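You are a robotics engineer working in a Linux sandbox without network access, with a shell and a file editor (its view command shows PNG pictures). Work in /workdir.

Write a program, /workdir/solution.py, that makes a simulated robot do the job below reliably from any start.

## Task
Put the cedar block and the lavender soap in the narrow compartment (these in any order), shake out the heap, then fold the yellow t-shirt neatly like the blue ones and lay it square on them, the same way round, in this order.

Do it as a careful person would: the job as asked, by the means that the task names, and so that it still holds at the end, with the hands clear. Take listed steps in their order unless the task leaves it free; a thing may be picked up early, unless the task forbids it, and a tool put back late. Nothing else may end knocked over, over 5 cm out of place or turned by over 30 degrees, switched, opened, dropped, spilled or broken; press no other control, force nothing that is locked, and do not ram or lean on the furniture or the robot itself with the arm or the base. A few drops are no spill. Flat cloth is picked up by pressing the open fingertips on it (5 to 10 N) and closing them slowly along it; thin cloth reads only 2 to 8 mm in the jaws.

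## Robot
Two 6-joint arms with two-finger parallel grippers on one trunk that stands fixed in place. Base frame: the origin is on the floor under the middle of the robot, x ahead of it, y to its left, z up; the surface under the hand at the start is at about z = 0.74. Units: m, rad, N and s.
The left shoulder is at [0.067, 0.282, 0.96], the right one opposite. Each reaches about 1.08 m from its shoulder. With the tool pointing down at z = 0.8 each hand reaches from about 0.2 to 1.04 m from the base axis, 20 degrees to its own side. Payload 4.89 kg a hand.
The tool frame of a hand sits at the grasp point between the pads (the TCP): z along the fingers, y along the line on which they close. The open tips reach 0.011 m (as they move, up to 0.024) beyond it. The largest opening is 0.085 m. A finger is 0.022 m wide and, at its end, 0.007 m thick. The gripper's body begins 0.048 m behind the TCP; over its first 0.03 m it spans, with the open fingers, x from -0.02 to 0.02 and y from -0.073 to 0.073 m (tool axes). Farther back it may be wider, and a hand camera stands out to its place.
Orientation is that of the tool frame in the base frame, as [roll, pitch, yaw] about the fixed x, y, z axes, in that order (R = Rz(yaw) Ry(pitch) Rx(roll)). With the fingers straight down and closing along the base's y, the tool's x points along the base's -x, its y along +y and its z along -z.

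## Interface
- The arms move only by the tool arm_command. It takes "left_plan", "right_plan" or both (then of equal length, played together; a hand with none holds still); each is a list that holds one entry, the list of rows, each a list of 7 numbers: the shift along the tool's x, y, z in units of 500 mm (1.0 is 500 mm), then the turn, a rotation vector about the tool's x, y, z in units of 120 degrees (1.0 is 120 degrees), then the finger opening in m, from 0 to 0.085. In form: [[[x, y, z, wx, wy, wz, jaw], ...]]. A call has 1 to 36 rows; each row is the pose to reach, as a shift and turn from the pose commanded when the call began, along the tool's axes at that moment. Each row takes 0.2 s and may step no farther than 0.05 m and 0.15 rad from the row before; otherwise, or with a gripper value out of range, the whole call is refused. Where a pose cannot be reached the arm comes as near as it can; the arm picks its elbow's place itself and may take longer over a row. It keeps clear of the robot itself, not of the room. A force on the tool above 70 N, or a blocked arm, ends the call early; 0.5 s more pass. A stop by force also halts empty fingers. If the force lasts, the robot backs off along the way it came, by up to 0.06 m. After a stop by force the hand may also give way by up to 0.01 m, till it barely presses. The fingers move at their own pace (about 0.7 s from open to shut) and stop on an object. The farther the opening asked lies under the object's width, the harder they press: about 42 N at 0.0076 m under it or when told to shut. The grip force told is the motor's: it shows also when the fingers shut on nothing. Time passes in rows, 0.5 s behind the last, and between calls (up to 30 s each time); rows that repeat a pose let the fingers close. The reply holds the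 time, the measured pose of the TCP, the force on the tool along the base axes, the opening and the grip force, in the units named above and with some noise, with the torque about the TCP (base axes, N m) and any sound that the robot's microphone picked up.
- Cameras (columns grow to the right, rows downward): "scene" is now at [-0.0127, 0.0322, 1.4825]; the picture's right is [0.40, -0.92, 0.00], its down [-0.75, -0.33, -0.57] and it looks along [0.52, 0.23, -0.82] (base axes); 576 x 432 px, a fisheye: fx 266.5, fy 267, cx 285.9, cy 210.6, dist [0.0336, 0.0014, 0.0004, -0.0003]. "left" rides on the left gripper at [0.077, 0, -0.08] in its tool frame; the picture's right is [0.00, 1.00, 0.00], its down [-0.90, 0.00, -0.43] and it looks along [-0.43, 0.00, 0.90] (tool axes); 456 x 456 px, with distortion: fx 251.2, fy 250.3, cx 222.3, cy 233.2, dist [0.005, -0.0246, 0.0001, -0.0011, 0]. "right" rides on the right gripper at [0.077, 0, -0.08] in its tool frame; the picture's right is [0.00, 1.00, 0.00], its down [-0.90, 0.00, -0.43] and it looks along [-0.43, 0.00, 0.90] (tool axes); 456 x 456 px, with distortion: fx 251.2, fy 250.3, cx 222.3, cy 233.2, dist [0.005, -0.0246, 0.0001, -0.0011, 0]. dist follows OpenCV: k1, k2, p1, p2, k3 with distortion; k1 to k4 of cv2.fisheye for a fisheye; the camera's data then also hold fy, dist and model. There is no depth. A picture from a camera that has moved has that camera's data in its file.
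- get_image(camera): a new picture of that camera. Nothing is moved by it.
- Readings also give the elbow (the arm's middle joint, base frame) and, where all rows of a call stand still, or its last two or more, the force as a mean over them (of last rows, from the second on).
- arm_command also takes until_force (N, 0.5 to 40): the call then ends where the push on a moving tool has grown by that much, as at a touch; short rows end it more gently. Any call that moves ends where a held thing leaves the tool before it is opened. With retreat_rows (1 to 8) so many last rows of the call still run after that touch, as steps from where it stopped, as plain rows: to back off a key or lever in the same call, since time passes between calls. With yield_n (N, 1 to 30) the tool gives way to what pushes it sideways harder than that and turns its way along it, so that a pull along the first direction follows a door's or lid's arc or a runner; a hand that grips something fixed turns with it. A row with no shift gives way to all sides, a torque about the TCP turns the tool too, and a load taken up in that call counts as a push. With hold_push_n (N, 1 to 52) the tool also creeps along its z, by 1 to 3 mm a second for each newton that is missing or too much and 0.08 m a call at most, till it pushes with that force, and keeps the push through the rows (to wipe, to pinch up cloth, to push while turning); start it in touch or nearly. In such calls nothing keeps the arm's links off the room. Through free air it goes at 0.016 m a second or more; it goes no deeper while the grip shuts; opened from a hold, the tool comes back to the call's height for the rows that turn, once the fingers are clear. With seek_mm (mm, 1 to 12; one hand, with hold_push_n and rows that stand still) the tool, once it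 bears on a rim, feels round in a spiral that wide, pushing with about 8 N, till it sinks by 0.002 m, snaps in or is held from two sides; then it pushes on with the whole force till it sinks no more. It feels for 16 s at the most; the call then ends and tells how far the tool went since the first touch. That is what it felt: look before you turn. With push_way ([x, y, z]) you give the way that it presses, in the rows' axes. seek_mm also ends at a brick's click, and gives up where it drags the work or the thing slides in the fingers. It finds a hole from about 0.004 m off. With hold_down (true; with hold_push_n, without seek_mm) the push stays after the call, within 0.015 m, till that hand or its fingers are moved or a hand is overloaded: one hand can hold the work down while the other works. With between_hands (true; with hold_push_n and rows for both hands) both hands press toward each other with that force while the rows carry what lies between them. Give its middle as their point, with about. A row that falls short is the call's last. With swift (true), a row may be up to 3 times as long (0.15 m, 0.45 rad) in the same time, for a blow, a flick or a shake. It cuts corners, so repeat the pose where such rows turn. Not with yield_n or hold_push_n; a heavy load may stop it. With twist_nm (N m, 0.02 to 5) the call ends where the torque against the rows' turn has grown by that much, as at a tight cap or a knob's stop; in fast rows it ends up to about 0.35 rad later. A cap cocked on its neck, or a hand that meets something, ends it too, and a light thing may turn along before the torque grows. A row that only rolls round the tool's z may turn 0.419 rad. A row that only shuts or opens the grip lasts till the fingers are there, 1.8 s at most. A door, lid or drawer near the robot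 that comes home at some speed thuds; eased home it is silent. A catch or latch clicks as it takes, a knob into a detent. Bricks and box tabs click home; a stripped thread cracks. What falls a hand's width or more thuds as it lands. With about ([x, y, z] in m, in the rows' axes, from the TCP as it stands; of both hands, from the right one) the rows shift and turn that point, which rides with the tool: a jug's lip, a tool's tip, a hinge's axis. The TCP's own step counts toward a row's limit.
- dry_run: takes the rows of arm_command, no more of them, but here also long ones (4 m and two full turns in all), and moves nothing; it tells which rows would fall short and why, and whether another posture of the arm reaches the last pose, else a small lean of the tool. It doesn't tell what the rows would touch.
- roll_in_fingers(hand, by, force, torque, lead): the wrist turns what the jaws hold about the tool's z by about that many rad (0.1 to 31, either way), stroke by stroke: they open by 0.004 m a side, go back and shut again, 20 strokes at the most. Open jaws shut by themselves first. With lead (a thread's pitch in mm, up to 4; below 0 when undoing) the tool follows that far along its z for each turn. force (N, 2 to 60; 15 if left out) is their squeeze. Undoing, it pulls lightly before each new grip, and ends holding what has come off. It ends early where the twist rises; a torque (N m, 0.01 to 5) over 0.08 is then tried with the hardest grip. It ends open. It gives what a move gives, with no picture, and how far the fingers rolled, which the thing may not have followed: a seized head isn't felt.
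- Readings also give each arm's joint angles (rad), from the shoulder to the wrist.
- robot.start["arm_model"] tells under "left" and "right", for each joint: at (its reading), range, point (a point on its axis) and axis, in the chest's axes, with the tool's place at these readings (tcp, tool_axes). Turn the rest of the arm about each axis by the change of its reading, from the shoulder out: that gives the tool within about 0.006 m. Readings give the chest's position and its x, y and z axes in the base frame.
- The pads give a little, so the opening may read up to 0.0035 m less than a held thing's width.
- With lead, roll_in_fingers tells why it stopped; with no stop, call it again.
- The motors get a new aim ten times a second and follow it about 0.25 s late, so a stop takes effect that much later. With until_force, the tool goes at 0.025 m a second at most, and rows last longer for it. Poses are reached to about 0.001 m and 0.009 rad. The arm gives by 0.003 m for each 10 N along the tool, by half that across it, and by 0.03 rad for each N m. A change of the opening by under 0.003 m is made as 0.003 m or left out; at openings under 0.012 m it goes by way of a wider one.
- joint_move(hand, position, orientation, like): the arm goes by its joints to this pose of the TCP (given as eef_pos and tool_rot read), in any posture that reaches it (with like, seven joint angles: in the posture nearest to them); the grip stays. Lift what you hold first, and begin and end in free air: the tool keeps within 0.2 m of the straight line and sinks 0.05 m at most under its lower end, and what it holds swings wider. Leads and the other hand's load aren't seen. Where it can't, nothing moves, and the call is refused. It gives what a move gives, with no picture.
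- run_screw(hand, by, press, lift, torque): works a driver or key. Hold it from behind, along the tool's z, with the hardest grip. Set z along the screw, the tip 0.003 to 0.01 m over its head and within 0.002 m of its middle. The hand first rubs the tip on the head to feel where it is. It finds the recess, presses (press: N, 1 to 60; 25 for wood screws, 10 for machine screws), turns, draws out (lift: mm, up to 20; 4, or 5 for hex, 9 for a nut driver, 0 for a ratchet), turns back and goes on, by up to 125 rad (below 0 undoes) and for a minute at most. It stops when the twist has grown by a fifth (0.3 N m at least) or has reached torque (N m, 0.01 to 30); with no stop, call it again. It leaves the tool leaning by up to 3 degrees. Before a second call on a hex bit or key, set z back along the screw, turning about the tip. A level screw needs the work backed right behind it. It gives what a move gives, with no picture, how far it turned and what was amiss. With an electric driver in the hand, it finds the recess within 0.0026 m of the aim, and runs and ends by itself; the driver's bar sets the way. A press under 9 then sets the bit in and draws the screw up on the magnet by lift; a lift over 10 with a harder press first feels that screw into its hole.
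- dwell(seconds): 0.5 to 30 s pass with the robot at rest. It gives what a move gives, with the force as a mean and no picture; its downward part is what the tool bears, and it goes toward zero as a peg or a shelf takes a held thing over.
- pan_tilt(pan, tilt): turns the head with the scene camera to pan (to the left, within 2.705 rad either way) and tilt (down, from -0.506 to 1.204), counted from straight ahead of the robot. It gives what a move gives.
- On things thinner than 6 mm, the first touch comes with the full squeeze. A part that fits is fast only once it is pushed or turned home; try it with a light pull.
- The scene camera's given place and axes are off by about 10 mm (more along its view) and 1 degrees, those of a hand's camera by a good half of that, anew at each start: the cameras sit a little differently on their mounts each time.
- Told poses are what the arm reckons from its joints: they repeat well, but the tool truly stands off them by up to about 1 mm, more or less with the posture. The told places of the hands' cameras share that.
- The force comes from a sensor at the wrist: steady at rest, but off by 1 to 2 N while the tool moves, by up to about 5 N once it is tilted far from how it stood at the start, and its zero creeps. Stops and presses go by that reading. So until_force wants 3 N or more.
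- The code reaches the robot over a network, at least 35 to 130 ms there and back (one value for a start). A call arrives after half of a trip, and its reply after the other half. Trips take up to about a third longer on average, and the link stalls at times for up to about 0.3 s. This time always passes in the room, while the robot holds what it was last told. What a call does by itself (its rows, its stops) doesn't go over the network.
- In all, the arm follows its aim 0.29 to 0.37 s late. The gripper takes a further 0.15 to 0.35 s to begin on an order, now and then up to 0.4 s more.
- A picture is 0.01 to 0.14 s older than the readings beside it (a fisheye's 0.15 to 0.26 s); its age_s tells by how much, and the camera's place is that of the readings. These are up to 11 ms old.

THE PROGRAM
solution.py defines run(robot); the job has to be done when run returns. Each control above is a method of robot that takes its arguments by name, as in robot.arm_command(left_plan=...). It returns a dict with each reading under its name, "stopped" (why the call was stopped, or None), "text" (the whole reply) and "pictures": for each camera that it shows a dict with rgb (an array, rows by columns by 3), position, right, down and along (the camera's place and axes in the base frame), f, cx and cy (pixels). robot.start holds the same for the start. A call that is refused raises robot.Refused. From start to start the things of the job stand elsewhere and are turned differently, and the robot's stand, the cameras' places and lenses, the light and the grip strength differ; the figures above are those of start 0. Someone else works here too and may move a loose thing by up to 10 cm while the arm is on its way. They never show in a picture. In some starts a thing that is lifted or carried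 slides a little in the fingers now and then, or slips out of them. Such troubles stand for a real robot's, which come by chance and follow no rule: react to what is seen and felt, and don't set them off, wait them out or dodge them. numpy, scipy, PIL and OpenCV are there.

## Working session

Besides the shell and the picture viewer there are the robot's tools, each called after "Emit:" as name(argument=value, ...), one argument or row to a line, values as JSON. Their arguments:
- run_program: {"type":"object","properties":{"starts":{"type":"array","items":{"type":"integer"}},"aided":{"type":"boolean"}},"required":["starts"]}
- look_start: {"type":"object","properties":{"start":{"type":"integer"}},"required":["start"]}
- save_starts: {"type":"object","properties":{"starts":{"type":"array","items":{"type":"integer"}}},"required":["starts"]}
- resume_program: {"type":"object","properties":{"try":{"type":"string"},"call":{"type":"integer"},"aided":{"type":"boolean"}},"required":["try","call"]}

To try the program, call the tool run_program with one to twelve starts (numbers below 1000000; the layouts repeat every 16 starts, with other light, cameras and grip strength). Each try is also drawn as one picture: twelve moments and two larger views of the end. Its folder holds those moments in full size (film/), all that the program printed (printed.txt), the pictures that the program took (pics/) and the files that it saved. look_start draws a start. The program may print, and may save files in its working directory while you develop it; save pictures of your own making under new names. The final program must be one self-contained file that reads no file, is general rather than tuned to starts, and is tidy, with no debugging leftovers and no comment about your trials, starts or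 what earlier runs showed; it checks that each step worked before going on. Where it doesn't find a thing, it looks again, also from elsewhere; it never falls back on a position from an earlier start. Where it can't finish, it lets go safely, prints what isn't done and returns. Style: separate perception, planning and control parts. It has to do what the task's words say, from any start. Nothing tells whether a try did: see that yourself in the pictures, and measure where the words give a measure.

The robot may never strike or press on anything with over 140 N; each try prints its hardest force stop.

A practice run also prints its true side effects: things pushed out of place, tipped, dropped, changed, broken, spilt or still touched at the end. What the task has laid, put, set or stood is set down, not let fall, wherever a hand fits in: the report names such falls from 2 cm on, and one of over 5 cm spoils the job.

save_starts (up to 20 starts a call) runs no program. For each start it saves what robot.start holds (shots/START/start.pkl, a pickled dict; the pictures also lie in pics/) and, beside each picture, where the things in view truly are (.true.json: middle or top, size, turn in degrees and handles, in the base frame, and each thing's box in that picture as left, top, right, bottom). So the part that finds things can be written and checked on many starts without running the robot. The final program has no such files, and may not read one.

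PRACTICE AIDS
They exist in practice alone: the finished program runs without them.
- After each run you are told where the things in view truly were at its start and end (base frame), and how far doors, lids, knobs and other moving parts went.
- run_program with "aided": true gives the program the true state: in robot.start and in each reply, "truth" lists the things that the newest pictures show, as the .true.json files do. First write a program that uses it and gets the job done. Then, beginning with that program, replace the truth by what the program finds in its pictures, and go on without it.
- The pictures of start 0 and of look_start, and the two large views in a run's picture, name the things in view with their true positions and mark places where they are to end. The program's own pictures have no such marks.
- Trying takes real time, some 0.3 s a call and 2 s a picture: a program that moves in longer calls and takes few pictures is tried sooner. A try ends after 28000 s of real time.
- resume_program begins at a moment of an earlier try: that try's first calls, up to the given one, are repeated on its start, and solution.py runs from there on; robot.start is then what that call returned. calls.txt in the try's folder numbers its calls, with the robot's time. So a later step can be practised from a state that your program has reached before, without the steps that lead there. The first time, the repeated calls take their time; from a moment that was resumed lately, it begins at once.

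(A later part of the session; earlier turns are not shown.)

```bash
cd /workdir/src; cat c_plan.py
```

```text
# ---------------------------------------------------------------------------------------------
# Planning: the arms
# ---------------------------------------------------------------------------------------------

# An aim places a hand by the point where its shut fingertips meet; None keeps a value as it is.
# A leg of a move maps hands to their aims.
Aim = namedtuple("Aim", "tip axes opening", defaults=(None, None, None))

TIP = 0.024             # from the TCP to the shut fingertips
OPEN = 0.085
CAMERA = np.array([0.077, 0.0, -0.08 - TIP])    # from the fingertips, in tool axes
ARM_BASE = {"left": np.array([0.06, 0.42, 0.96]), "right": np.array([0.06, -0.42, 0.96])}
SIDE = {"left": 1, "right": -1}
UPPER_ARM, FOREARM = 0.425, 0.392
ELBOW = 0.08            # radius, with a margin
STRETCH = 0.811         # the most that the two are asked to span
ROLL = 2.85             # the most that the last joint is asked to turn


def tool(heading, tilt=0.0):
    """Fingers down and closing across the heading, the camera behind; tilt swings the tips ahead."""
    return turn(heading * UP) @ turn([0.0, -tilt, 0.0]) @ np.diag([-1.0, 1.0, -1.0])


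def leaned(axes, toward, angle):
    """The axes with the gripper's body leaned toward a level direction."""
    return turn(unit(np.cross(UP, toward)) * angle) @ axes


def outward(hand, point):
    return unit(at_height(point - ARM_BASE[hand], 0.0))


PARKED = {hand: Aim(np.array([0.45, 0.5 * SIDE[hand], 0.98]), tool(0.0)) for hand in HANDS}


def arm_posture(hand, tip, axes):
    """The heading of the arm's plane, and the three wrist joints from the hand backward."""
    last = tip - (TIP + 0.242) * axes[:, 2]
    offset = last - ARM_BASE[hand]
    swing = heading_of(offset) + SIDE[hand] * np.arcsin(min(1.0, 0.134 / np.hypot(*offset[:2])))
    normal = level(swing + np.pi / 2)
    middle = last - 0.1 * unit(np.cross(axes[:, 2], normal))
    return swing, (last, middle, middle + SIDE[hand] * 0.134 * normal)


def stretch(hand, tip, axes):
    return np.linalg.norm(arm_posture(hand, tip, axes)[1][2] - ARM_BASE[hand])


def within_reach(hand, tip, axes, limit=STRETCH, most=1.2):
    """The axes leaned back toward the arm's base as little as it takes to reach the point."""
    options = (leaned(axes, -outward(hand, tip), angle) for angle in np.arange(0, most, 0.008))
    shortest = (np.inf, axes)
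    for option in options:
        needed = stretch(hand, tip, option)
        if needed <= limit:
            return option
        shortest = min(shortest, (needed, option), key=lambda entry: entry[0])
    return shortest[1]


def farthest(hand, start, end, axes):
    """The point nearest to the end of a line that the hand reaches with a moderate lean."""
    for share in np.arange(1, 0, -0.02):
        tip = start + share * (end - start)
        if stretch(hand, tip, within_reach(hand, tip, axes, 0.805, 0.95)) <= 0.805:
            return tip
    return start


def lean_and_heading(hand, aim):
    """Splits an aim's axes into a lean and a heading that does not wind the last joint past its stop."""
    pivot = np.cross(aim.axes[:, 2], UP)
    lean = pivot * np.arccos(np.clip(-aim.axes[2, 2], -1, 1)) / max(np.linalg.norm(pivot), 1e-9)
    swing = arm_posture(hand, aim.tip, aim.axes)[0]
    return lean, swing + wrap(heading_of(-(turn(-lean) @ aim.axes)[:, 0]) - swing)


def blend(hand, start, end, share):
    (lean, heading), (end_lean, end_heading) = (lean_and_heading(hand, aim) for aim in (start, end))
    axes = turn(lean + share * (end_lean - lean)) @ tool(heading + share * (end_heading - heading))
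    return Aim(start.tip + share * (end.tip - start.tip), axes, start.opening + share * (end.opening - start.opening))


def elbow(hand, wrist):
    span = np.clip(np.linalg.norm(wrist - ARM_BASE[hand]), 0.1, STRETCH)
    along = unit(wrist - ARM_BASE[hand])
    ahead = (span ** 2 + UPPER_ARM ** 2 - FOREARM ** 2) / (2 * span)
    return ARM_BASE[hand] + ahead * along + np.sqrt(UPPER_ARM ** 2 - ahead ** 2) * unit(UP - along[2] * along)


def spheres(hand, aim):
    """Centres and radii of balls that cover the fingers, gripper, camera, wrist, forearm and elbow."""
    jaw = aim.opening / 2
    local = [(0, side * y, z, radius) for side in (-1, 1)
             for y, z, radius in ((jaw + 0.008, -0.045, 0.015), (0.027 + 0.4 * jaw, -0.09, 0.03))]
    local += [(0, 0, z, 0.043) for z in (-0.13, -0.175, -0.22)] + [(*CAMERA - 0.008 * UP, 0.032)]
    local = np.array(local)
    last, middle, first = arm_posture(hand, aim.tip, aim.axes)[1]
    bend = elbow(hand, first)
    arm = [last, (last + middle) / 2, middle, (middle + first) / 2, *np.linspace(first, bend, 7),
           bend + (middle - first) / 2, bend + middle - first]
    radii = np.r_[local[:, 3], [0.046] * 3, [0.06] * 2, [0.05] * 6, [ELBOW] * 2]
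    return np.vstack([aim.tip + local[:, :3] @ aim.axes.T, arm]), radii


def room_between(left, right):
    """The least gap between two sets of balls."""
    return (np.linalg.norm(left[0][:, None] - right[0], axis=2) - left[1][:, None] - right[1]).min()


def steps_between(start, end, step, most_turn):
    """Rows from one pair of aims to another, in steps no longer than these."""
    count = max(max(np.linalg.norm(end[hand].tip - start[hand].tip) / step,
                    angle_between(end[hand].axes, start[hand].axes) / most_turn) for hand in HANDS)
    shares = np.linspace(0, 1, int(count - 1e-6) + 2)[1:]
    return [{hand: blend(hand, start[hand], end[hand], share) for hand in HANDS} for share in shares]


def rows_through(start, legs, step, swift=False):
    """For both hands, the rows of aims that pass through the legs in step, leaned into reach."""
    step, most_turn = np.array([step, 0.13]) * (3 if swift else 1)
    rows, asked = [start], start
    for leg in legs:
        goal = {hand: Aim(*(old if new is None else new for old, new in zip(asked[hand], leg.get(hand, Aim()))))
                for hand in HANDS}
        for row in steps_between(asked, goal, step, most_turn):
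            row = {hand: aim._replace(axes=within_reach(hand, aim.tip, aim.axes)) for hand, aim in row.items()}
            rows += steps_between(rows[-1], row, 1.01 * step, 1.08 * most_turn)
        asked = goal
    return rows[1:]


def hands_clear(rows, margin=0.0):
    return all(room_between(*(spheres(hand, row[hand]) for hand in HANDS)) > margin for row in rows)


def viewpoint(point, height, twist=0.0, back=0.0):
    """The left hand's aim that shows a point of the table from as nearly above as it can."""
    away = outward("left", point)
    for distance in np.arange(back, 0.6, 0.01):
        axes = leaned(tool(heading_of(away) + twist, -0.275), -away, np.arctan2(distance, height))
        tip = at_height(point, TABLE + height) - away * distance - axes @ CAMERA
        if stretch("left", tip, axes) < 0.8:
            break
    return Aim(tip, axes, OPEN)


def over_table(point, axes, opening, height):
    """The aim from which the lower edge of the open fingertips comes down on a point, along the fingers."""
    low_side = axes[:, 0] * -np.sign(axes[2, 0])
    shortfall = 0.013 * (opening / OPEN) ** 2
    tip = at_height(point, TABLE) + (shortfall + height / axes[2, 2]) * axes[:, 2]
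    tip -= 0.011 * low_side * (0.6 * min(1.0, abs(low_side[2]) / 0.2) * (1 - UP) + UP)
    return Aim(tip, axes, opening)


# A pinch closes across its heading; flipped, with the camera ahead, it costs flip_cost.
Pinch = namedtuple("Pinch", "point heading opening flip_cost", defaults=(0.5,))


def pinch_options(hand, pinch, tray):
    """Ways to hold the hand for a pinch with both fingertips level, best first."""
    options = []
    for flip, twist, tilt in itertools.product((0, 1), np.arange(-0.8, 0.81, 0.1), np.arange(-0.8, 0.81, 0.05)):
        heading = pinch.heading + twist + flip * np.pi
        aim = over_table(pinch.point, tool(heading, tilt), pinch.opening, 0.01)
        roll = wrap(heading - arm_posture(hand, aim.tip, aim.axes)[0])
        if stretch(hand, aim.tip, aim.axes) > 0.803 or abs(roll) > ROLL - 0.3:
            continue
        centres, radii = spheres(hand, aim._replace(tip=aim.tip - 0.01 * UP))
        floor = np.where(tray.distance(centres) < radii, TRAY_RIM, TABLE)
        if np.all(centres[:, 2] - radii > floor + 0.003):
            cost = (twist / 0.3) ** 2 + (tilt / 0.35) ** 2 + flip * pinch.flip_cost
            options.append((cost, aim, (centres, radii)))
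    return sorted(options, key=lambda option: option[0])[:150]


def hovering(grips):
    """Aims above two grips, a little farther apart."""
    apart = unit(at_height(grips["left"].tip - grips["right"].tip, 0.0))
    return {hand: aim._replace(tip=aim.tip + 0.03 * SIDE[hand] * apart + 0.11 * UP) for hand, aim in grips.items()}


def pinch_aims(pinches, tray):
    """Aims just over the cloth for two pinches, such that the hands keep clear of each other."""
    pairs = itertools.product(*(pinch_options(hand, pinches[hand], tray) for hand in HANDS))
    for left, right in sorted(pairs, key=lambda pair: pair[0][0] + pair[1][0]):
        grips = {"left": left[1], "right": right[1]}
        if room_between(left[2], right[2]) > 0.02 and hands_clear([hovering(grips)], 0.01):
            return grips
    raise Trouble("the hands cannot reach both places on the shirt")


def untwisted(hand, held, heading):
    """Upright axes with this heading or its opposite, whichever is nearer to those of a held aim."""
    own = lean_and_heading(hand, held)[1]
    return tool(own + wrap(heading - own, np.pi))


def shifted(aims, offset):
    return {hand: aim._replace(tip=aim.tip + offset) for hand, aim in aims.items()}


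# ---------------------------------------------------------------------------------------------
# Planning: the blocks
# ---------------------------------------------------------------------------------------------

CARRY_HEIGHT = TRAY_RIM + 0.011     # of a carried block's foot
Grip = namedtuple("Grip", "room aim width offset twist")


def in_compartment(block, scene):
    return scene.compartment.distance(block.corners()).max() < 0.004


def leaves_room(block, scene):
    """Whether a block lies far enough toward an end of the compartment for another to go in."""
    return abs(scene.compartment.local(block.origin)[0]) > 0.035


def room_at(points, block, scene, others):
    """How far points of the table are from the walls and things round a block."""
    if scene.compartment.distance(block.origin) < 0:
        walls = -scene.compartment.distance(points)
    elif scene.tray.distance(block.origin) < 0:
        walls = -scene.tray.distance(points) - TRAY_WALL
    else:
        walls = scene.tray.distance(points)
    return np.min([walls] + [other.distance(points) for other in others], axis=0)


def block_grip(block, scene, others, lengthwise):
    """The grip on a block's ends, or else on its sides, that leaves the fingers most room."""
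    jaws = block if lengthwise else block.shifted(0, 0, np.pi / 2)
    width = block.size[0 if lengthwise else 1]
    opening = width + 0.014
    across, along = np.meshgrid(np.linspace(-0.012, 0.012, 5), opening / 2 + np.linspace(0, 0.013, 4))
    grips = []
    for ahead, aside in itertools.product((0, -0.003, 0.003), (0, -0.004, 0.004) if lengthwise else (0, -0.01, 0.01)):
        fingers = jaws.at(ahead + np.stack([along, -along]), aside + np.stack([across, across]))
        room = room_at(fingers, block, scene, others).min()
        heading = scene.tray.angle + np.pi / 2 + wrap(jaws.angle - scene.tray.angle, np.pi)
        aim = Aim(jaws.at(ahead, aside, scene.floor_at(block.origin) + 0.001), tool(heading), opening)
        grip = Grip(room, aim, width, -aside * jaws.ey, np.pi / 2 if lengthwise else np.pi)
        grips.append((min(room, 0.008) - 0.2 * (abs(ahead) + abs(aside)), grip))
    return max(grips, key=lambda entry: entry[0])[1]


def free_spot(block, scene, others):
    """The nearest place on the table where a block can be gripped any way round."""
    spots = Grid(scene.edge, (-0.42, -0.19), (0.06, 0.16), 0.01).points(TABLE).reshape(-1, 3)
    room = np.min([thing.distance(spots) for thing in [scene.tray, *others]], axis=0)
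    spot = spots[np.argmax(10 * np.minimum(room, 0.065) - np.linalg.norm(spots - block.at(), axis=1))]
    return Frame(spot, scene.tray.angle, block.size)


def slots(scene, blocks):
    """The places at the two ends of the narrow compartment, the one farther from other blocks first."""
    inside = [block for block in blocks if scene.compartment.distance(block.origin) < 0]
    ends = [Frame(scene.compartment.at(x), scene.tray.angle) for x in (0.055, -0.055)]
    return sorted(ends, key=lambda end: -min((block.distance(end.origin) for block in inside), default=0))


def carry_block(grip, tip, place, scene):
    """Legs that bring the held block over its place, entering the tray along the narrow compartment."""
    axes = tool(place.angle + grip.twist)
    start = at_height(tip, max(CARRY_HEIGHT, tip[2] + 0.011))
    over = at_height(place.origin - axes @ grip.aim.axes.T @ grip.offset, start[2])
    legs = [Aim(start)]
    if scene.tray.distance(start) > 0 > scene.tray.distance(over):
        gate = np.clip(scene.compartment.local(start)[0], -0.2, -0.17)
        legs.append(Aim(scene.compartment.at(gate, 0, CARRY_HEIGHT), axes))
    return [{"left": aim} for aim in legs + [Aim(over, axes)]]


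# ---------------------------------------------------------------------------------------------
# Planning: the shirt
# ---------------------------------------------------------------------------------------------

LAID = TABLE + 0.011    # height of the fingertips when they let go of cloth on the table
SLEEVE_SPAN = 0.43      # between the hands that hold the shirt by its sleeves
SIDE_SPAN = 0.3         # between the hands that hold it by hem and sleeve: a little slack
SIDE_STRETCH = 0.028    # taken up again once it lies
SIDE_DROP = 0.13        # of the sleeve below the hem while the shirt is shaken by its side
SIDE_RISE = 0.055       # of the sleeve above the hem while it is laid down
SIDE_LEAD = 0.1
UNTWIST = 2.4
SWERVE = 0.03
FLAT = 0.014
OVERSHOOT = 0.006
SPREAD = 1.04
FOLD_AT = (0.082, 0.106)    # where the sides are turned, from the axis: at the hem and at the shoulders
SHOULDER = 0.04         # from the neckline's tip to the fold beside it
SLEEVE_OPENING = 0.04
SLEEVE_DEPTH = 0.018
FLAP_ROLL = 0.6
FLAP_SWEEP = 0.03
CORNER_OPENING = 0.044
CORNER_DEPTH = 0.032
LAY_ROLL = 0.6
LAY_DRAG = 0.133


def shake(aims, height, strokes=3):
    """Swift legs that toss what hangs from the hands."""
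    return [shifted(aims, height * UP), aims] * strokes + [aims] * 2


def next_move(outline, front_showing, done):
    """What brings the shirt nearer to lying open, smooth and face down after these moves; None once it does."""
    last = done[-1]
    since = list(itertools.takewhile(lambda move: move != "ends", done[::-1]))
    if outline.blob.area < 0.07 or (last in ("ends", "failed") and not outline.shows_hem()):
        return "ends"
    again = "side" if since.count("side") < 3 else "ends"
    if last in ("ends", "failed", "turn"):
        return again
    if front_showing:
        return "turn"
    if outline.length < 0.33 or outline.width(0.12) < 0.275:
        return again
    strokes = since.index("side")
    worst = max(outline.shortfall(side) for side in (-1, 1))
    if outline.neck is not None and worst < FLAT + 0.004 * strokes + 0.001 * len(done):
        return None
    return "stroke" if strokes < 3 else again


def end_grips(shirt, tried, tray):
    """Aims for two far ends of the shirt. Ends are passed over once they have been tried twice."""
    def times_tried(ends):
        return sum(all(math.dist(end[:2], old[:2]) < 0.06 for end, old in zip(ends, pair)) for pair in tried)

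    for left, right in sorted(far_ends(shirt), key=lambda ends: times_tried(ends) // 2):
        inward = heading_of(right - left)
        with contextlib.suppress(Trouble):
            return pinch_aims({"left": Pinch(left, inward + 0.35, 0.034, 9),
                               "right": Pinch(right, inward + np.pi + 0.1, 0.036, 9)}, tray)
    raise Trouble("the hands cannot reach two ends of the shirt")


def hang_by_ends(held):
    """The leg that holds up two ends of the heap in front of the robot."""
    apart = min(math.dist(held["left"].tip, held["right"].tip) + 0.04, 0.3)
    return {hand: Aim(np.array([0.72, y, 1.1]), untwisted(hand, held[hand], -SIDE[hand]), 0.0)
            for hand, y in zip(HANDS, (0.29, 0.29 - apart))}


def lay_from_ends(hanging, span, tray):
    """Legs that carry the hanging shirt out over the table and draw it down flat toward the tray."""
    height, axes = TABLE + 0.3, {hand: hanging[hand].axes for hand in HANDS}
    left = farthest("left", tray.at(-0.28, -0.19, height), tray.at(-0.61, -0.05, height), axes["left"])
    for angle in np.arange(0.0, 1.3, 0.02):
        right = left + span * level(tray.angle + np.pi / 2 - angle)
        if stretch("right", right, within_reach("right", right, axes["right"], 0.805, 0.95)) <= 0.805:
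            break
    out = {hand: Aim(tip, within_reach(hand, tip, axes[hand], 0.805, 0.95), 0.0)
           for hand, tip in zip(HANDS, (left, right))}
    home = {hand: Aim(tray.at(-0.28, -0.18, LAID) + along * level(tray.angle + 1.336), axes[hand], 0.0)
            for hand, along in zip(HANDS, (0, span))}
    legs = [shifted(out, 0.04 * UP), shifted(out, 0.02 * UP), out, out]
    for share in np.linspace(0, 1, 13)[1:]:
        z = LAID + (height - LAID) * (1 - share) ** 1.3
        swerve = SWERVE * np.sin(np.pi * share ** 2.5) * tray.ey     # ends by drawing the near sleeve clear of the body
        legs.append({hand: Aim(at_height(blend(hand, out[hand], home[hand], share ** 1.3).tip + swerve, z),
                               blend(hand, out[hand], home[hand], share).axes) for hand in HANDS})
    return legs


def hem_pinch(outline, side):
    """A pinch on one side as near to the hem as that side lies straight."""
    flank = outline.flank(side)
    x = next(x for x in np.arange(0.03, 0.1, 0.005) if side * (flank - outline.side(x - 0.008, side)) < 0.012)
    return Pinch(outline.frame.at(x, outline.side(x, side) - side * 0.012), outline.frame.angle + np.pi, 0.04, 9)


class SideHold:
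    """The shirt held up by its near side, the left hand at the hem and the right one on the sleeve's top edge.

    While the collar part lies folded back over the body, that edge is turned toward the hem,
    and the right hand turns it back.
    """

    X = -0.555                  # of the left hand, along the table's edge
    HEIGHT = TABLE + 0.3        # at which the far side touches the table

    def __init__(self, outline, edge):
        self.edge = edge
        folded = outline.top(outline.flank(-1) + 0.12) < 0.315
        upper = edge.local(outline.blob.cells[outline.x > 0.17])
        cuff = upper[np.argmin(upper[:, 1])]
        y = cuff[1] + 0.025
        lane = upper[(np.abs(upper[:, 1] - y) < 0.003) & (np.abs(upper[:, 0] - cuff[0]) < 0.08), 0]
        x = min(lane.min() + 0.013, lane.mean()) if folded else max(lane.max() - 0.013, lane.mean())
        self.pinches = {"left": hem_pinch(outline, -1),
                        "right": Pinch(edge.at(x, y), outline.frame.angle + np.pi, 0.032, 9)}
        self.axes = {"left": tool(edge.angle + np.pi - 0.58), "right": tool(edge.angle + np.pi - 0.18 - UNTWIST * folded)}
        line = (edge.at(self.X, y, self.HEIGHT) for y in (0.03, 0.41))
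        self.out = edge.local(farthest("left", *line, self.axes["left"]))[1]

    def hang(self):
        """The leg that holds the side up slack, the hem higher so that the collar part falls open."""
        tips = {"left": self.edge.at(-0.48, 0.02, 1.16 + SIDE_DROP * 0.85), "right": self.edge.at(-0.26, 0.02, 1.16)}
        return {hand: Aim(tips[hand], within_reach(hand, tips[hand] + 0.1 * UP, self.axes[hand], 0.805), 0.0)
                for hand in HANDS}

    def leg(self, span, y, z, rise=0.0, lead=0.0):
        run = np.sqrt(span ** 2 - rise ** 2 - lead ** 2)
        return {"left": Aim(self.edge.at(self.X, y, z), self.axes["left"]),
                "right": Aim(self.edge.at(self.X + run, y + lead, z + rise), self.axes["right"])}

    def lay(self, span):
        """Legs that carry the shirt out over the table and draw it down flat toward the near edge."""
        home = max(0.04, self.out - 0.33)
        # The far sleeve hangs lowest: it must be on its way toward the edge when it meets the table.
        legs = [self.leg(span, 0.1, self.HEIGHT + 0.14, SIDE_RISE)]
        legs += [self.leg(span, self.out, self.HEIGHT + 0.12 * share, SIDE_RISE, SIDE_LEAD * share)
                 for share in (1, 1, 1, 0.75, 0.5, 0.25)]
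        return legs + [self.leg(span, home + (self.out - home) * aloft, LAID + (self.HEIGHT - LAID) * aloft,
                                SIDE_RISE * aloft, (0.04 - home) * (1 - aloft)) for aloft in np.linspace(1, 0, 11)]

    def lay_turned(self, span):
        """Legs that draw the shirt down away from the near edge, which brings its other face on top."""
        path = [(0.04, 0.44)] * 4 + [(0.09, 0.35), (0.16, 0.27), (self.out - 0.03, 0.1), (self.out, 0.03)]
        return [self.leg(span, y, TABLE + height, SIDE_RISE * height / 0.44) for y, height in path]


def smoothing_stroke(outline, edge):
    """Where to press on the hem and on the shoulder that lags behind, and how to slide them apart."""
    frame, axis = outline.frame, outline.axis()
    side = max((-1, 1), key=outline.shortfall)
    lanes = axis + side * np.arange(-0.04, 0.1, 0.004)
    tops = np.array([outline.lane(y).max() for y in lanes])
    hidden = np.cumsum(np.r_[np.zeros(3), tops[:-3] - tops[3:] > 0.018]) > 0      # past a step, the edge is a fold's
    y = lanes[np.argmax(np.where(hidden, -1, tops + 0.7 * side * (lanes - axis)))] - side * 0.008
    hem, top = outline.lane(axis + side * 0.08, -1.0).min(), outline.lane(y).max()
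    presses = {"left": Pinch(frame.at(hem + 0.014, axis + side * 0.08), frame.angle + np.pi, 0.04),
               "right": Pinch(frame.at(top - 0.012, y), frame.angle + np.pi, 0.004, 9)}
    length = max(full_length(y - axis) - (top - hem), outline.shortfall(side) / 2) + OVERSHOOT
    ahead = np.clip(-0.178 - edge.local(presses["right"].point)[0], 0, length)
    return presses, {"left": (ahead - length) * frame.ex, "right": ahead * frame.ex}


def set_cloth_down(aims, holding, scene):
    """Legs that lower cloth to the table. What hangs high is drawn out toward the side of the hand that has it."""
    held = np.mean([aims[hand].tip for hand in holding], axis=0)
    down = (TABLE + 0.025 - min(aim.tip[2] for aim in aims.values())) * UP
    if held[2] < TABLE + 0.2 and scene.tray.distance(held) > 0.05:
        return [shifted(aims, down)]
    toward = sum(SIDE[hand] for hand in holding) * 0.14 * level(scene.edge.angle - 2.0)
    over = scene.edge.at(-0.32, 0.24, held[2]) - held
    return [shifted(aims, over - toward), shifted(aims, over + toward + down)]


def fold_at(x):
    return np.interp(x, (0, 0.41), FOLD_AT)


def flap_pinches(outline, side):
    """Pinches on one side's hem and sleeve, and where in the cloth (along, across) they will hold it."""
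    out = side * outline.y
    sleeve = out[(out > HALF_BODY + 0.005) & (outline.x > 0.22)]
    sleeve_y = max(0.15, np.percentile(sleeve, 97) - SLEEVE_DEPTH if len(sleeve) > 30 else 0)
    sleeve_x = np.median(outline.lane(side * sleeve_y, 0.22)) + 0.008
    pinches = {"left": hem_pinch(outline, side)._replace(flip_cost=0.5),
               "right": Pinch(outline.frame.at(sleeve_x, side * sleeve_y), outline.frame.angle + np.pi, SLEEVE_OPENING)}
    hem_x = outline.frame.local(pinches["left"].point)[0]
    return pinches, {"left": (hem_x, HALF_BODY - 0.012), "right": (sleeve_x, sleeve_y)}


def fold_line_on_edge(outline, edge):
    """The shirt's axes once it is drawn near, so that its far side comes within reach."""
    x = min(np.clip(-0.595, *(edge.local(outline.frame.origin)[0] + np.array([0, 0.04]))), -0.165 - outline.length)
    return edge.shifted(x, 0.008 + FOLD_AT[1])


def fold_flap(grips, places, frame, side):
    """Legs that bring one held side to its place in these axes, and legs that then turn it over."""
    inward = -side * frame.ey
    held = {hand: (x, y - abs(grips[hand].axes[:, 1] @ inward) * grips[hand].opening / 2)
            for hand, (x, y) in places.items()}
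    draw = [{hand: Aim(frame.at(x, side * y, TABLE + 0.018)) for hand, (x, y) in held.items()}]
    over = []
    for share in np.linspace(0, 1, 9)[1:]:
        leg = {}
        for hand, (x, y) in held.items():
            radius = y - fold_at(x)
            y = fold_at(x) + (radius - 0.008 * share) * np.cos(share * np.pi)
            z = TABLE + 0.016 + 0.008 * share * (hand == "right") + 0.75 * radius * np.sin(share * np.pi)
            rolled = grips[hand]._replace(axes=leaned(untwisted(hand, grips[hand], frame.angle), inward, FLAP_ROLL))
            leg[hand] = Aim(frame.at(x, side * y, z), blend(hand, grips[hand], rolled, share).axes)
        over.append(leg)
    return draw, over


def facing(hand, across, roll=0.0):
    """Axes for holding the shoulders: cameras outward, bodies a little apart and rolled toward the back."""
    upright = tool(across + np.pi * (hand == "right"))
    return leaned(leaned(upright, -SIDE[hand] * level(across), 0.1), level(across + np.pi / 2), roll)


class Strip:
    """The shirt with both sides folded in, and the way to fold it in two onto the pile.

    The hands take it by its upper corners and let it hang. They draw its lower half over the pile
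    from the far end to the near one, and turn the upper half back, which brings the front on top.
    """

    def __init__(self, outline):
        self.frame = outline.frame
        self.across = outline.frame.angle + np.pi / 2
        lanes = np.array([outline.side(outline.length - 0.06, side) - side * 0.014 for side in (-1, 1)])
        tops = np.array([outline.top(y) for y in lanes]) - CORNER_DEPTH
        self.grips = {hand: over_table(self.frame.at(x + CORNER_OPENING / 2, y), facing(hand, self.across),
                                       CORNER_OPENING, 0.009) for hand, x, y in zip(HANDS, tops, lanes)}
        # Hanging pulls out the wrinkles that shorten the strip and that make part of the corners' difference.
        self.hanging = tops.mean() + SHIRT_LENGTH - outline.length
        self.held = dict(zip(HANDS, zip((tops - tops.mean()) / 2, SPREAD * lanes)))

    def hold(self, middle, across, upright=1.0, roll=0.0):
        """The leg that holds the corners square about a point, the cloth hanging (1) or lying (0)."""
        along = unit(upright * UP + (1 - upright) * level(across + np.pi / 2))
        return {hand: Aim(middle + x * along + y * level(across), facing(hand, across, roll))
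                for hand, (x, y) in self.held.items()}

    def hang(self, pile):
        height = PILE_TOP + self.hanging + 0.07
        lifted, over = self.frame.at(self.hanging - 0.05, 0, height), pile.at(0, pile.size[1] / 2, height)
        legs = [shifted({hand: grip._replace(opening=None) for hand, grip in self.grips.items()}, 0.03 * UP),
                self.hold(at_height(lifted, 1.0), self.across)]
        legs += [self.hold(lifted + share * (over - lifted), self.across + share * wrap(pile.angle - self.across))
                 for share in np.linspace(0, 1, 15)]
        return legs + legs[-1:] * 5

    def lay_lower_half(self, pile):
        half = pile.size[1] / 2
        path = np.linspace((half, self.hanging + 0.07), (0.38 - self.hanging - half - LAY_DRAG, 0.19), 17)
        return [self.hold(pile.at(0, y, PILE_TOP + height), pile.angle) for y, height in path]

    def lay_upper_half(self, pile):
        path = [(-0.47, 0.2), (-0.26, 0.203), (-0.05, 0.202), (0.155, 0.194), (0.335, 0.181), (0.515, 0.161),
                (0.67, 0.137), (0.8, 0.108), (0.9, 0.079), (0.97, 0.05), (1.0, 0.024)]
        half, end = pile.size[1] / 2, 2 * pile.size[1] / 2 + 0.002 - CORNER_DEPTH
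        return [self.hold(pile.at(0, share * end - half, PILE_TOP + height), pile.angle, 1 - max(share, 0), LAY_ROLL * max(share, 0))
                for share, height in path]
```

```bash
cd /workdir/src; cat d_ctl.py
```

```text
# ---------------------------------------------------------------------------------------------
# Control
# ---------------------------------------------------------------------------------------------

class Arms:
    """Moves the hands, and tells by Trouble when a move did not go as asked."""

    def __init__(self, robot):
        self.robot = robot
        self.state = dict(robot.start)
        self.opening = {hand: min(OPEN, self.gap(hand)) for hand in HANDS}

    def gap(self, hand):
        return self.state[hand + "_finger_gap"]

    def holds(self, hand):
        return self.gap(hand) > 0.0012 and self.opening[hand] < max(self.gap(hand) - 0.006, 0.001)

    def aims(self):
        """Where the hands are now."""
        aims = {}
        for hand in HANDS:
            axes = Rotation.from_euler("xyz", self.state[hand + "_tool_rot"]).as_matrix()
            aims[hand] = Aim(self.state[hand + "_eef_pos"] + TIP * axes[:, 2], axes, self.opening[hand])
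        return aims

    def picture(self, camera):
        reply = self.robot.get_image(camera=camera)
        self.state.update(reply)
        return reply["pictures"][camera]

    def turn_head(self, pan, tilt):
        self.state.update(self.robot.pan_tilt(pan=pan, tilt=tilt))

    @staticmethod
    def command(now, aim):
        shift = (aim.tip - TIP * aim.axes[:, 2]) - (now.tip - TIP * now.axes[:, 2])
        twist = Rotation.from_matrix(now.axes.T @ aim.axes).as_rotvec()
        return [*map(float, shift @ now.axes / 0.5), *map(float, twist / np.radians(120)),
                float(np.clip(aim.opening, 0, OPEN))]

    def play(self, rows, hands, **options):
        """Sends rows to the robot; returns why it stopped early, or None."""
        for first in range(0, len(rows), 36):
            now, part = self.aims(), rows[first:first + 36]
            plans = {hand + "_plan": [[self.command(now[hand], row[hand]) for row in part]] for hand in hands}
            try:
                self.state.update(self.robot.arm_command(**plans, **options))
            except self.robot.Refused as refusal:
                raise Trouble(f"a move was refused ({refusal})")
            self.opening.update({hand: part[-1][hand].opening for hand in hands})
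            if self.state["stopped"]:
                return self.state["stopped"]
        return None

    def move(self, *legs, step=0.044, swift=False):
        rows = rows_through(self.aims(), legs, step, swift)
        if not hands_clear(rows):
            raise Trouble("the hands would meet")
        hands = [hand for hand in HANDS if any(hand in leg for leg in legs)]
        stopped = self.play(rows, hands, **({"swift": True} if swift else {}))
        if stopped:
            raise Trouble(stopped)
        if any(np.linalg.norm(self.aims()[hand].tip - rows[-1][hand].tip) > 0.025 for hand in hands):
            raise Trouble("a hand did not get to its place")

    def travel(self, goals):
        """Moves empty hands through free air, one after the other if they would meet."""
        alone = [{hand: aim} for hand, aim in goals.items()]
        for legs in ([goals], alone, alone[::-1]):
            if hands_clear(rows_through(self.aims(), legs, 0.044)):
                return self.move(*legs)
        return self.move(PARKED, goals)

    def sink(self, hand, height, force=6):
        """Lowers a hand until it touches; returns how far above the height it came to rest."""
        now = self.aims()
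        rows = rows_through(now, [{hand: Aim(at_height(now[hand].tip, height))}], 0.004)
        stopped = self.play(rows, [hand], until_force=force)
        if stopped and "left the tool" in stopped:
            raise Trouble(stopped)
        return self.aims()[hand].tip[2] - height

    def set_jaws(self, openings):
        self.move({hand: Aim(opening=opening) for hand, opening in openings.items()})

    def push_through(self, rows, force):
        stopped = self.play(rows, HANDS, hold_push_n=force)
        if stopped:
            raise Trouble(stopped)

    def press(self, aims, force):
        """Brings both hands' fingertips down on the cloth."""
        self.travel(hovering(aims))
        self.move(shifted(aims, 0.05 * UP), aims)
        self.push_through([self.aims()] * 6, force)

    def pinch(self, grips):
        """Presses both hands' open fingertips on the cloth and closes them along it."""
        self.press(grips, 7)
        self.push_through([{hand: aim._replace(opening=0.0) for hand, aim in self.aims().items()}], 7)
        self.check_hold()

    def stroke(self, aims, ways):
        """Presses both hands' fingertips on the cloth, slides them along it and lifts them."""
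        self.press(aims, 5)
        now = self.aims()
        rows = rows_through(now, [{hand: Aim(now[hand].tip + ways[hand]) for hand in HANDS}], 0.008)
        self.push_through(rows + rows[-1:], 5)
        self.move(shifted(self.aims(), 0.1 * UP))

    def check_hold(self):
        for hand in HANDS:
            if not self.holds(hand):
                raise Trouble(f"the {hand} hand holds no cloth")

    def carry(self, legs, **options):
        self.move(*legs, **options)
        self.check_hold()

    def draw(self, hand, way):
        """Moves one hand along a way, but no farther than the cloth gives; returns whether it pulled."""
        now = self.aims()
        stopped = self.play(rows_through(now, [{hand: Aim(now[hand].tip + way)}], 0.005), [hand], until_force=3)
        if stopped and "left the tool" in stopped:
            raise Trouble(stopped)
        self.check_hold()
        return bool(stopped)

    def spread(self, span):
        """Moves the right hand so far from the left, or until the cloth is nearly taut; returns their distance."""
        def between():
            return self.aims()["right"].tip - self.aims()["left"].tip
        if self.draw("right", span * unit(between()) - between()):
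            self.move({"right": Aim(self.aims()["right"].tip - 0.025 * unit(between()))})
        return np.linalg.norm(between())

    def release(self, opening, away, hands=HANDS):
        """Opens hands and draws them off the cloth, first along it and then upward."""
        self.move({hand: Aim(self.aims()[hand].tip + 0.004 * UP, None, opening) for hand in hands})
        now = {hand: self.aims()[hand] for hand in hands}
        self.move(shifted(now, away), shifted(now, away + 0.08 * UP))

    def let_go(self, scene):
        """Sets down whatever the hands still hold and raises them."""
        holding = [hand for hand in HANDS if self.holds(hand)]
        cloth = [hand for hand in holding if self.gap(hand) < 0.015]
        if cloth:
            self.play(rows_through(self.aims(), set_cloth_down(self.aims(), cloth, scene), 0.04), HANDS)
        for hand in set(holding) - set(cloth):
            self.sink(hand, TABLE)
        now = {hand: aim._replace(opening=min(OPEN, max(self.gap(hand) + 0.012, 0.04)))
               for hand, aim in self.aims().items()}
        raised = {hand: aim._replace(tip=at_height(aim.tip, max(aim.tip[2], 0.92))) for hand, aim in now.items()}
        for leg in (now, raised):
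            self.play(rows_through(self.aims(), [leg], 0.04), HANDS)
```

```bash
cd /workdir/src; cat e_job.py
```

```text
# ---------------------------------------------------------------------------------------------
# The job
# ---------------------------------------------------------------------------------------------

BLOCKS = ("lavender soap", "cedar block")
MOST_MOVES = 30         # to get the shirt flat


class Job:
    def __init__(self, robot):
        self.arms = Arms(robot)
        self.pictures = robot.start["pictures"]
        self.mount = np.zeros(6)
        self.scene = None
        self.heap = None
        self.blocks = {}
        self.moves = []
        self.tried_ends = []

    def attempt(self, step, *arguments, tries=TRIES):
        """Runs a step, which looks afresh each time, until it goes through without trouble."""
        for _ in range(tries):
            try:
                return step(*arguments)
            except Trouble as trouble:
                last = trouble
                self.recover(trouble)
        raise last

    def recover(self, trouble):
        print("Trying again:", trouble)
        self.arms.let_go(self.scene)

    # Looking

    def snap(self, point, height, twist=0.0, back=0.0):
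        aside = {} if self.arms.holds("right") else {"right": PARKED["right"]}
        self.arms.travel({"left": viewpoint(point, height, twist, back), **aside})
        return self.arms.picture("left")

    def look(self, point, height, twist=0.0, back=0.0):
        return View(self.snap(point, height, twist, back), self.mount)

    def seek(self, what, finder, point, height):
        """Looks at a point, and from other sides too, until the finder gives something."""
        for higher, twist in ((0, 0), (0.04, -0.9), (0.08, 0.9)):
            found = finder(self.look(point, height + higher, twist))
            if found is not None:
                return found
        raise Trouble(f"{what} cannot be seen")

    def survey(self):
        """Calibrates the left camera and finds the pile, the tray and the table's edge."""
        rough = find_roughly(View(self.pictures["scene"]))
        for pan in (0.0, -0.4, 0.4):
            if rough is None:
                self.arms.travel(PARKED)
                self.arms.turn_head(pan, 0.75)
                rough = find_roughly(View(self.arms.picture("scene")))
        if rough is None:
            raise Trouble("the heap and the pile cannot be seen")
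        heap, pile = rough
        between = (heap + pile) / 2
        stations = [(between, 0.46, 0.3, 0.05), (between, 0.3, 0, 0.22), (heap, 0.36, -1.2, 0.1), (heap, 0.4, 0.9, 0.1),
                    (pile, 0.37, 1.2, 0), (pile, 0.46, 0, 0), (pile, 0.37, -1.2, 0)]
        self.mount = calibrate([self.pictures["left"]] + [self.snap(*station) for station in stations])
        pile = self.see_pile(pile)
        tray, compartment = self.seek("the tray", lambda view: find_tray(view, pile), pile.origin, 0.37)
        edge = self.seek("the table's edge", lambda view: find_table_edge(view, tray), tray.at(-0.36, -0.14), 0.44)
        self.scene = Scene(pile, tray, compartment, edge)

    def see_pile(self, near):
        return self.seek("the blue pile", lambda view: find_pile(view, near), near, 0.37)

    def see_shirt(self, y, height=0.46):
        """The shirt on the table, seen from over a point so far from the table's edge."""
        def finder(view):
            shirt = find_shirt([view], self.scene)
            return shirt and (shirt, view)
        return self.seek("the yellow t-shirt", finder, self.scene.edge.at(-0.39, y), height)

    # The blocks

    def locate_blocks(self, wanted):
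        """Looks over the table and the tray for the blocks, until the wanted one is found."""
        tray = self.scene.tray
        for x, y in ((-0.25, -0.08), (-0.04, -0.1), (-0.38, 0.02), (-0.2, 0.16)):
            view = self.look(tray.at(x, y), 0.34)
            if self.heap is None:
                self.heap = find_shirt([view], self.scene)
            found = {name: find_block(view, name, self.scene, tray.at(x, y), 0.22) for name in BLOCKS}
            self.blocks.update({name: block for name, block in found.items() if block})
            if found[wanted]:
                return
        raise Trouble(f"the {wanted} cannot be seen")

    def measure_block(self, name):
        """Measures a block from straight above."""
        for _ in range(TRIES):
            expected = self.blocks[name].origin
            view = self.look(expected, 0.24, 0.6)
            found = {other: find_block(view, other, self.scene, expected, 0.14) for other in BLOCKS}
            self.blocks.update({other: block for other, block in found.items() if block})
            if not found[name]:
                self.locate_blocks(name)
            elif np.linalg.norm(found[name].origin - expected) < 0.03:
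                break
        return self.blocks[name]

    def grip_block(self, name, grip):
        arms, block = self.arms, self.blocks[name]
        arms.move({"left": grip.aim._replace(tip=grip.aim.tip + 0.11 * UP)},
                  {"left": grip.aim._replace(tip=grip.aim.tip + 0.05 * UP)})
        seen = find_block(View(arms.picture("left"), self.mount), name, self.scene, block.origin, 0.14)
        if seen and np.linalg.norm(seen.origin - block.origin) > 0.006:
            self.blocks[name] = seen
            raise Trouble(f"the {name} has moved")
        if arms.sink("left", grip.aim.tip[2]) > 0.004:
            raise Trouble(f"a finger met something beside the {name}")
        arms.set_jaws({"left": grip.width - 0.015})
        if abs(arms.gap("left") - grip.width) > 0.006:
            arms.set_jaws({"left": grip.aim.opening})
            raise Trouble(f"the fingers did not close on the {name} alone")

    def set_block_down(self, name, grip, place):
        """Carries the held block to its place and lets go of it there, unless it lands on something."""
        arms, floor = self.arms, self.scene.floor_at(place.origin)
        arms.move(*carry_block(grip, arms.aims()["left"].tip, place, self.scene), step=0.035)
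        if arms.sink("left", floor - 0.003) > 0.018:
            return False
        arms.set_jaws({"left": grip.aim.opening})
        arms.move({"left": Aim(arms.aims()["left"].tip + 0.1 * UP)})
        self.blocks[name] = place
        return True

    def stow_block(self, name):
        """Puts a block in the compartment, by way of a free spot if its ends cannot be gripped."""
        scene = self.scene
        for _ in range(TRIES):
            block = self.measure_block(name)
            neighbours = [other for key, other in self.blocks.items() if key != name]
            others = neighbours + ([self.heap] if self.heap else [])
            ends, sides = (block_grip(block, scene, others, lengthwise) for lengthwise in (True, False))
            if in_compartment(block, scene) and (leaves_room(block, scene) or ends.room < 0.002):
                return
            grip = ends if ends.room > min(0.002, sides.room) else sides
            self.grip_block(name, grip)
            places = slots(scene, neighbours) * (grip is ends) + [free_spot(block, scene, others)]
            if not any(self.set_block_down(name, grip, place) for place in places):
                raise Trouble(f"there is no room to set the {name} down")
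        raise Trouble(f"the {name} does not go into the compartment")

    def stow_blocks(self):
        for name in BLOCKS * 2:
            if name not in self.blocks:
                self.attempt(self.locate_blocks, name)
            if not in_compartment(self.blocks[name], self.scene):
                self.attempt(self.stow_block, name, tries=2 * TRIES)

    # The shirt

    def shake_by_ends(self, shirt):
        """Shakes the heap out by two ends. Held by its sleeves it comes to lie with the collar part folded back."""
        arms = self.arms
        heap = find_shirt([self.look(shirt.middle, 0.36, -1.0, 0.12), self.look(shirt.middle, 0.36)], self.scene)
        if heap is None:
            raise Trouble("the heap cannot be seen")
        grips = end_grips(heap, self.tried_ends, self.scene.tray)
        self.tried_ends.append([grips[hand].tip for hand in HANDS])
        arms.pinch(grips)
        arms.carry([shifted(arms.aims(), 0.08 * UP - 0.02 * BASE.ex), hang_by_ends(arms.aims())])
        arms.spread(SLEEVE_SPAN - 0.06)
        arms.carry(shake(arms.aims(), 0.08), swift=True)
        span = arms.spread(SLEEVE_SPAN)
        arms.carry(lay_from_ends(arms.aims(), span, self.scene.tray))
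        self.tried_ends.append([arms.aims()[hand].tip for hand in HANDS])
        arms.release(0.03, -0.02 * BASE.ex + 0.02 * UP)

    def shake_by_side(self, outline, turn_over):
        """Shakes the shirt by its near side and lays it along the table's edge."""
        arms, edge = self.arms, self.scene.edge
        hold = SideHold(outline, edge)
        arms.pinch(pinch_aims(hold.pinches, self.scene.tray))
        arms.carry([shifted(arms.aims(), 0.08 * UP), hold.hang()])
        span = arms.spread(SIDE_SPAN)
        arms.carry(shake(arms.aims(), 0.1), swift=True)
        if turn_over:
            arms.carry(hold.lay_turned(span))
            arms.release(0.04, 0.02 * UP)
        else:
            arms.carry(hold.lay(span))
            arms.draw("right", SIDE_STRETCH * edge.ex)
            arms.release(0.045, -0.02 * edge.ey + 0.008 * UP)

    def stroke_smooth(self, outline):
        """Strokes a pleat out from between the hem and a shoulder."""
        presses, ways = smoothing_stroke(outline, self.scene.edge)
        self.arms.stroke(pinch_aims(presses, self.scene.tray), ways)

    def shake_out(self):
        """Works on the shirt until it lies open, smooth and face down along the table's edge."""
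        self.moves.append("failed")
        while len(self.moves) < MOST_MOVES:
            try:
                shirt, view = self.see_shirt(0.21, 0.47)
                outline = Outline(shirt, self.scene.edge)
                move = next_move(outline, find_print(view, shirt) is not None, self.moves)
                if move is None:
                    return
                if move == "ends":
                    self.shake_by_ends(shirt)
                elif move == "stroke":
                    self.stroke_smooth(outline)
                else:
                    self.shake_by_side(outline, move == "turn")
                self.moves.append(move)
            except Trouble as trouble:
                self.recover(trouble)
                self.moves.append("failed")
        raise Trouble("the shirt does not come to lie flat")

    def fold_side(self, side):
        """Turns the near (-1) or the far (1) side, with its sleeve, onto the back, and trims that fold.

        The near side is first drawn to the table's edge, which brings the far side within reach.
        """
        arms, edge = self.arms, self.scene.edge
        outline = Outline(self.see_shirt(0.175 - 0.025 * side, 0.44)[0], edge)
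        outline.expect(*((0.26, 0.35) if side < 0 else (0.19, 0.285))).centre_on_neck({side, 1})
        frame = outline.frame if side > 0 else fold_line_on_edge(outline, edge)
        pinches, places = flap_pinches(outline, side)
        grips = pinch_aims(pinches, self.scene.tray)
        draw, over = fold_flap(grips, places, frame, side)
        arms.pinch(grips)
        arms.carry([shifted(arms.aims(), 0.015 * UP)] + draw, step=0.025)
        arms.carry(over)
        inward = -side * frame.ey
        arms.release(0.04, FLAP_SWEEP * inward + 0.008 * UP, ["left"])
        shirt = find_shirt([self.look(frame.at(0.3, side * 0.12), 0.36)], self.scene)
        excess = shoulder_width(shirt, frame, side) - SHOULDER if shirt else 0
        print("excess", round(excess, 3))
        if excess > 0.002:
            sleeve = arms.aims()["right"].tip
            pulled = sleeve + min(2 * excess, 0.07) * inward
            arms.move({"right": Aim((sleeve + pulled) / 2 + 0.012 * UP)}, {"right": Aim(pulled)}, step=0.015)
        arms.release(0.04, FLAP_SWEEP * inward + 0.008 * UP, ["right"])

    def lay_strip(self):
        """Folds the shirt in two onto the pile."""
        self.scene = self.scene._replace(pile=self.see_pile(self.scene.pile.origin))
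        arms, pile = self.arms, self.scene.pile
        outline = Outline(self.see_shirt(0.13, 0.42)[0], self.scene.edge)
        strip = Strip(outline.expect(0.11, 0.22).centre_on_sides())
        arms.pinch(strip.grips)
        arms.carry(strip.hang(pile))
        arms.carry(strip.lay_lower_half(pile))
        arms.carry(strip.lay_upper_half(pile))
        arms.release(0.04, 0.035 * pile.ey)

    def fold_shirt(self):
        self.shake_out()
        for side in (-1, 1):
            self.attempt(self.fold_side, side, tries=3)
        self.attempt(self.lay_strip, tries=3)

    def stack(self):
        """Folds the shirt onto the pile, from the start again if it comes apart, and measures how it lies."""
        self.attempt(self.fold_shirt)
        pile = self.scene.pile
        view = self.look(pile.origin, 0.4)
        x, y = pile.local(find_packet(view, pile).outline).T
        print("Edges:", np.round([x.min(), x.max(), y.min(), y.max()], 3))
        faults = packet_faults(view, pile)
        self.arms.travel(PARKED)
        if faults:
            raise Trouble(" and ".join(faults))


def run(robot):
    job = Job(robot)
    steps = [("find the things", lambda: job.attempt(job.survey)),
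             ("put the block and the soap in the narrow compartment", job.stow_blocks),
             ("shake out the t-shirt, fold it neatly and lay it square on the pile", job.stack)]
    for index, (_, step) in enumerate(steps):
        try:
            step()
        except Trouble as trouble:
            job.arms.let_go(job.scene)
            print(f"Stopped: {trouble}. Not done:", "; ".join(name for name, _ in steps[index:]))
            return
    print("Done.")
```

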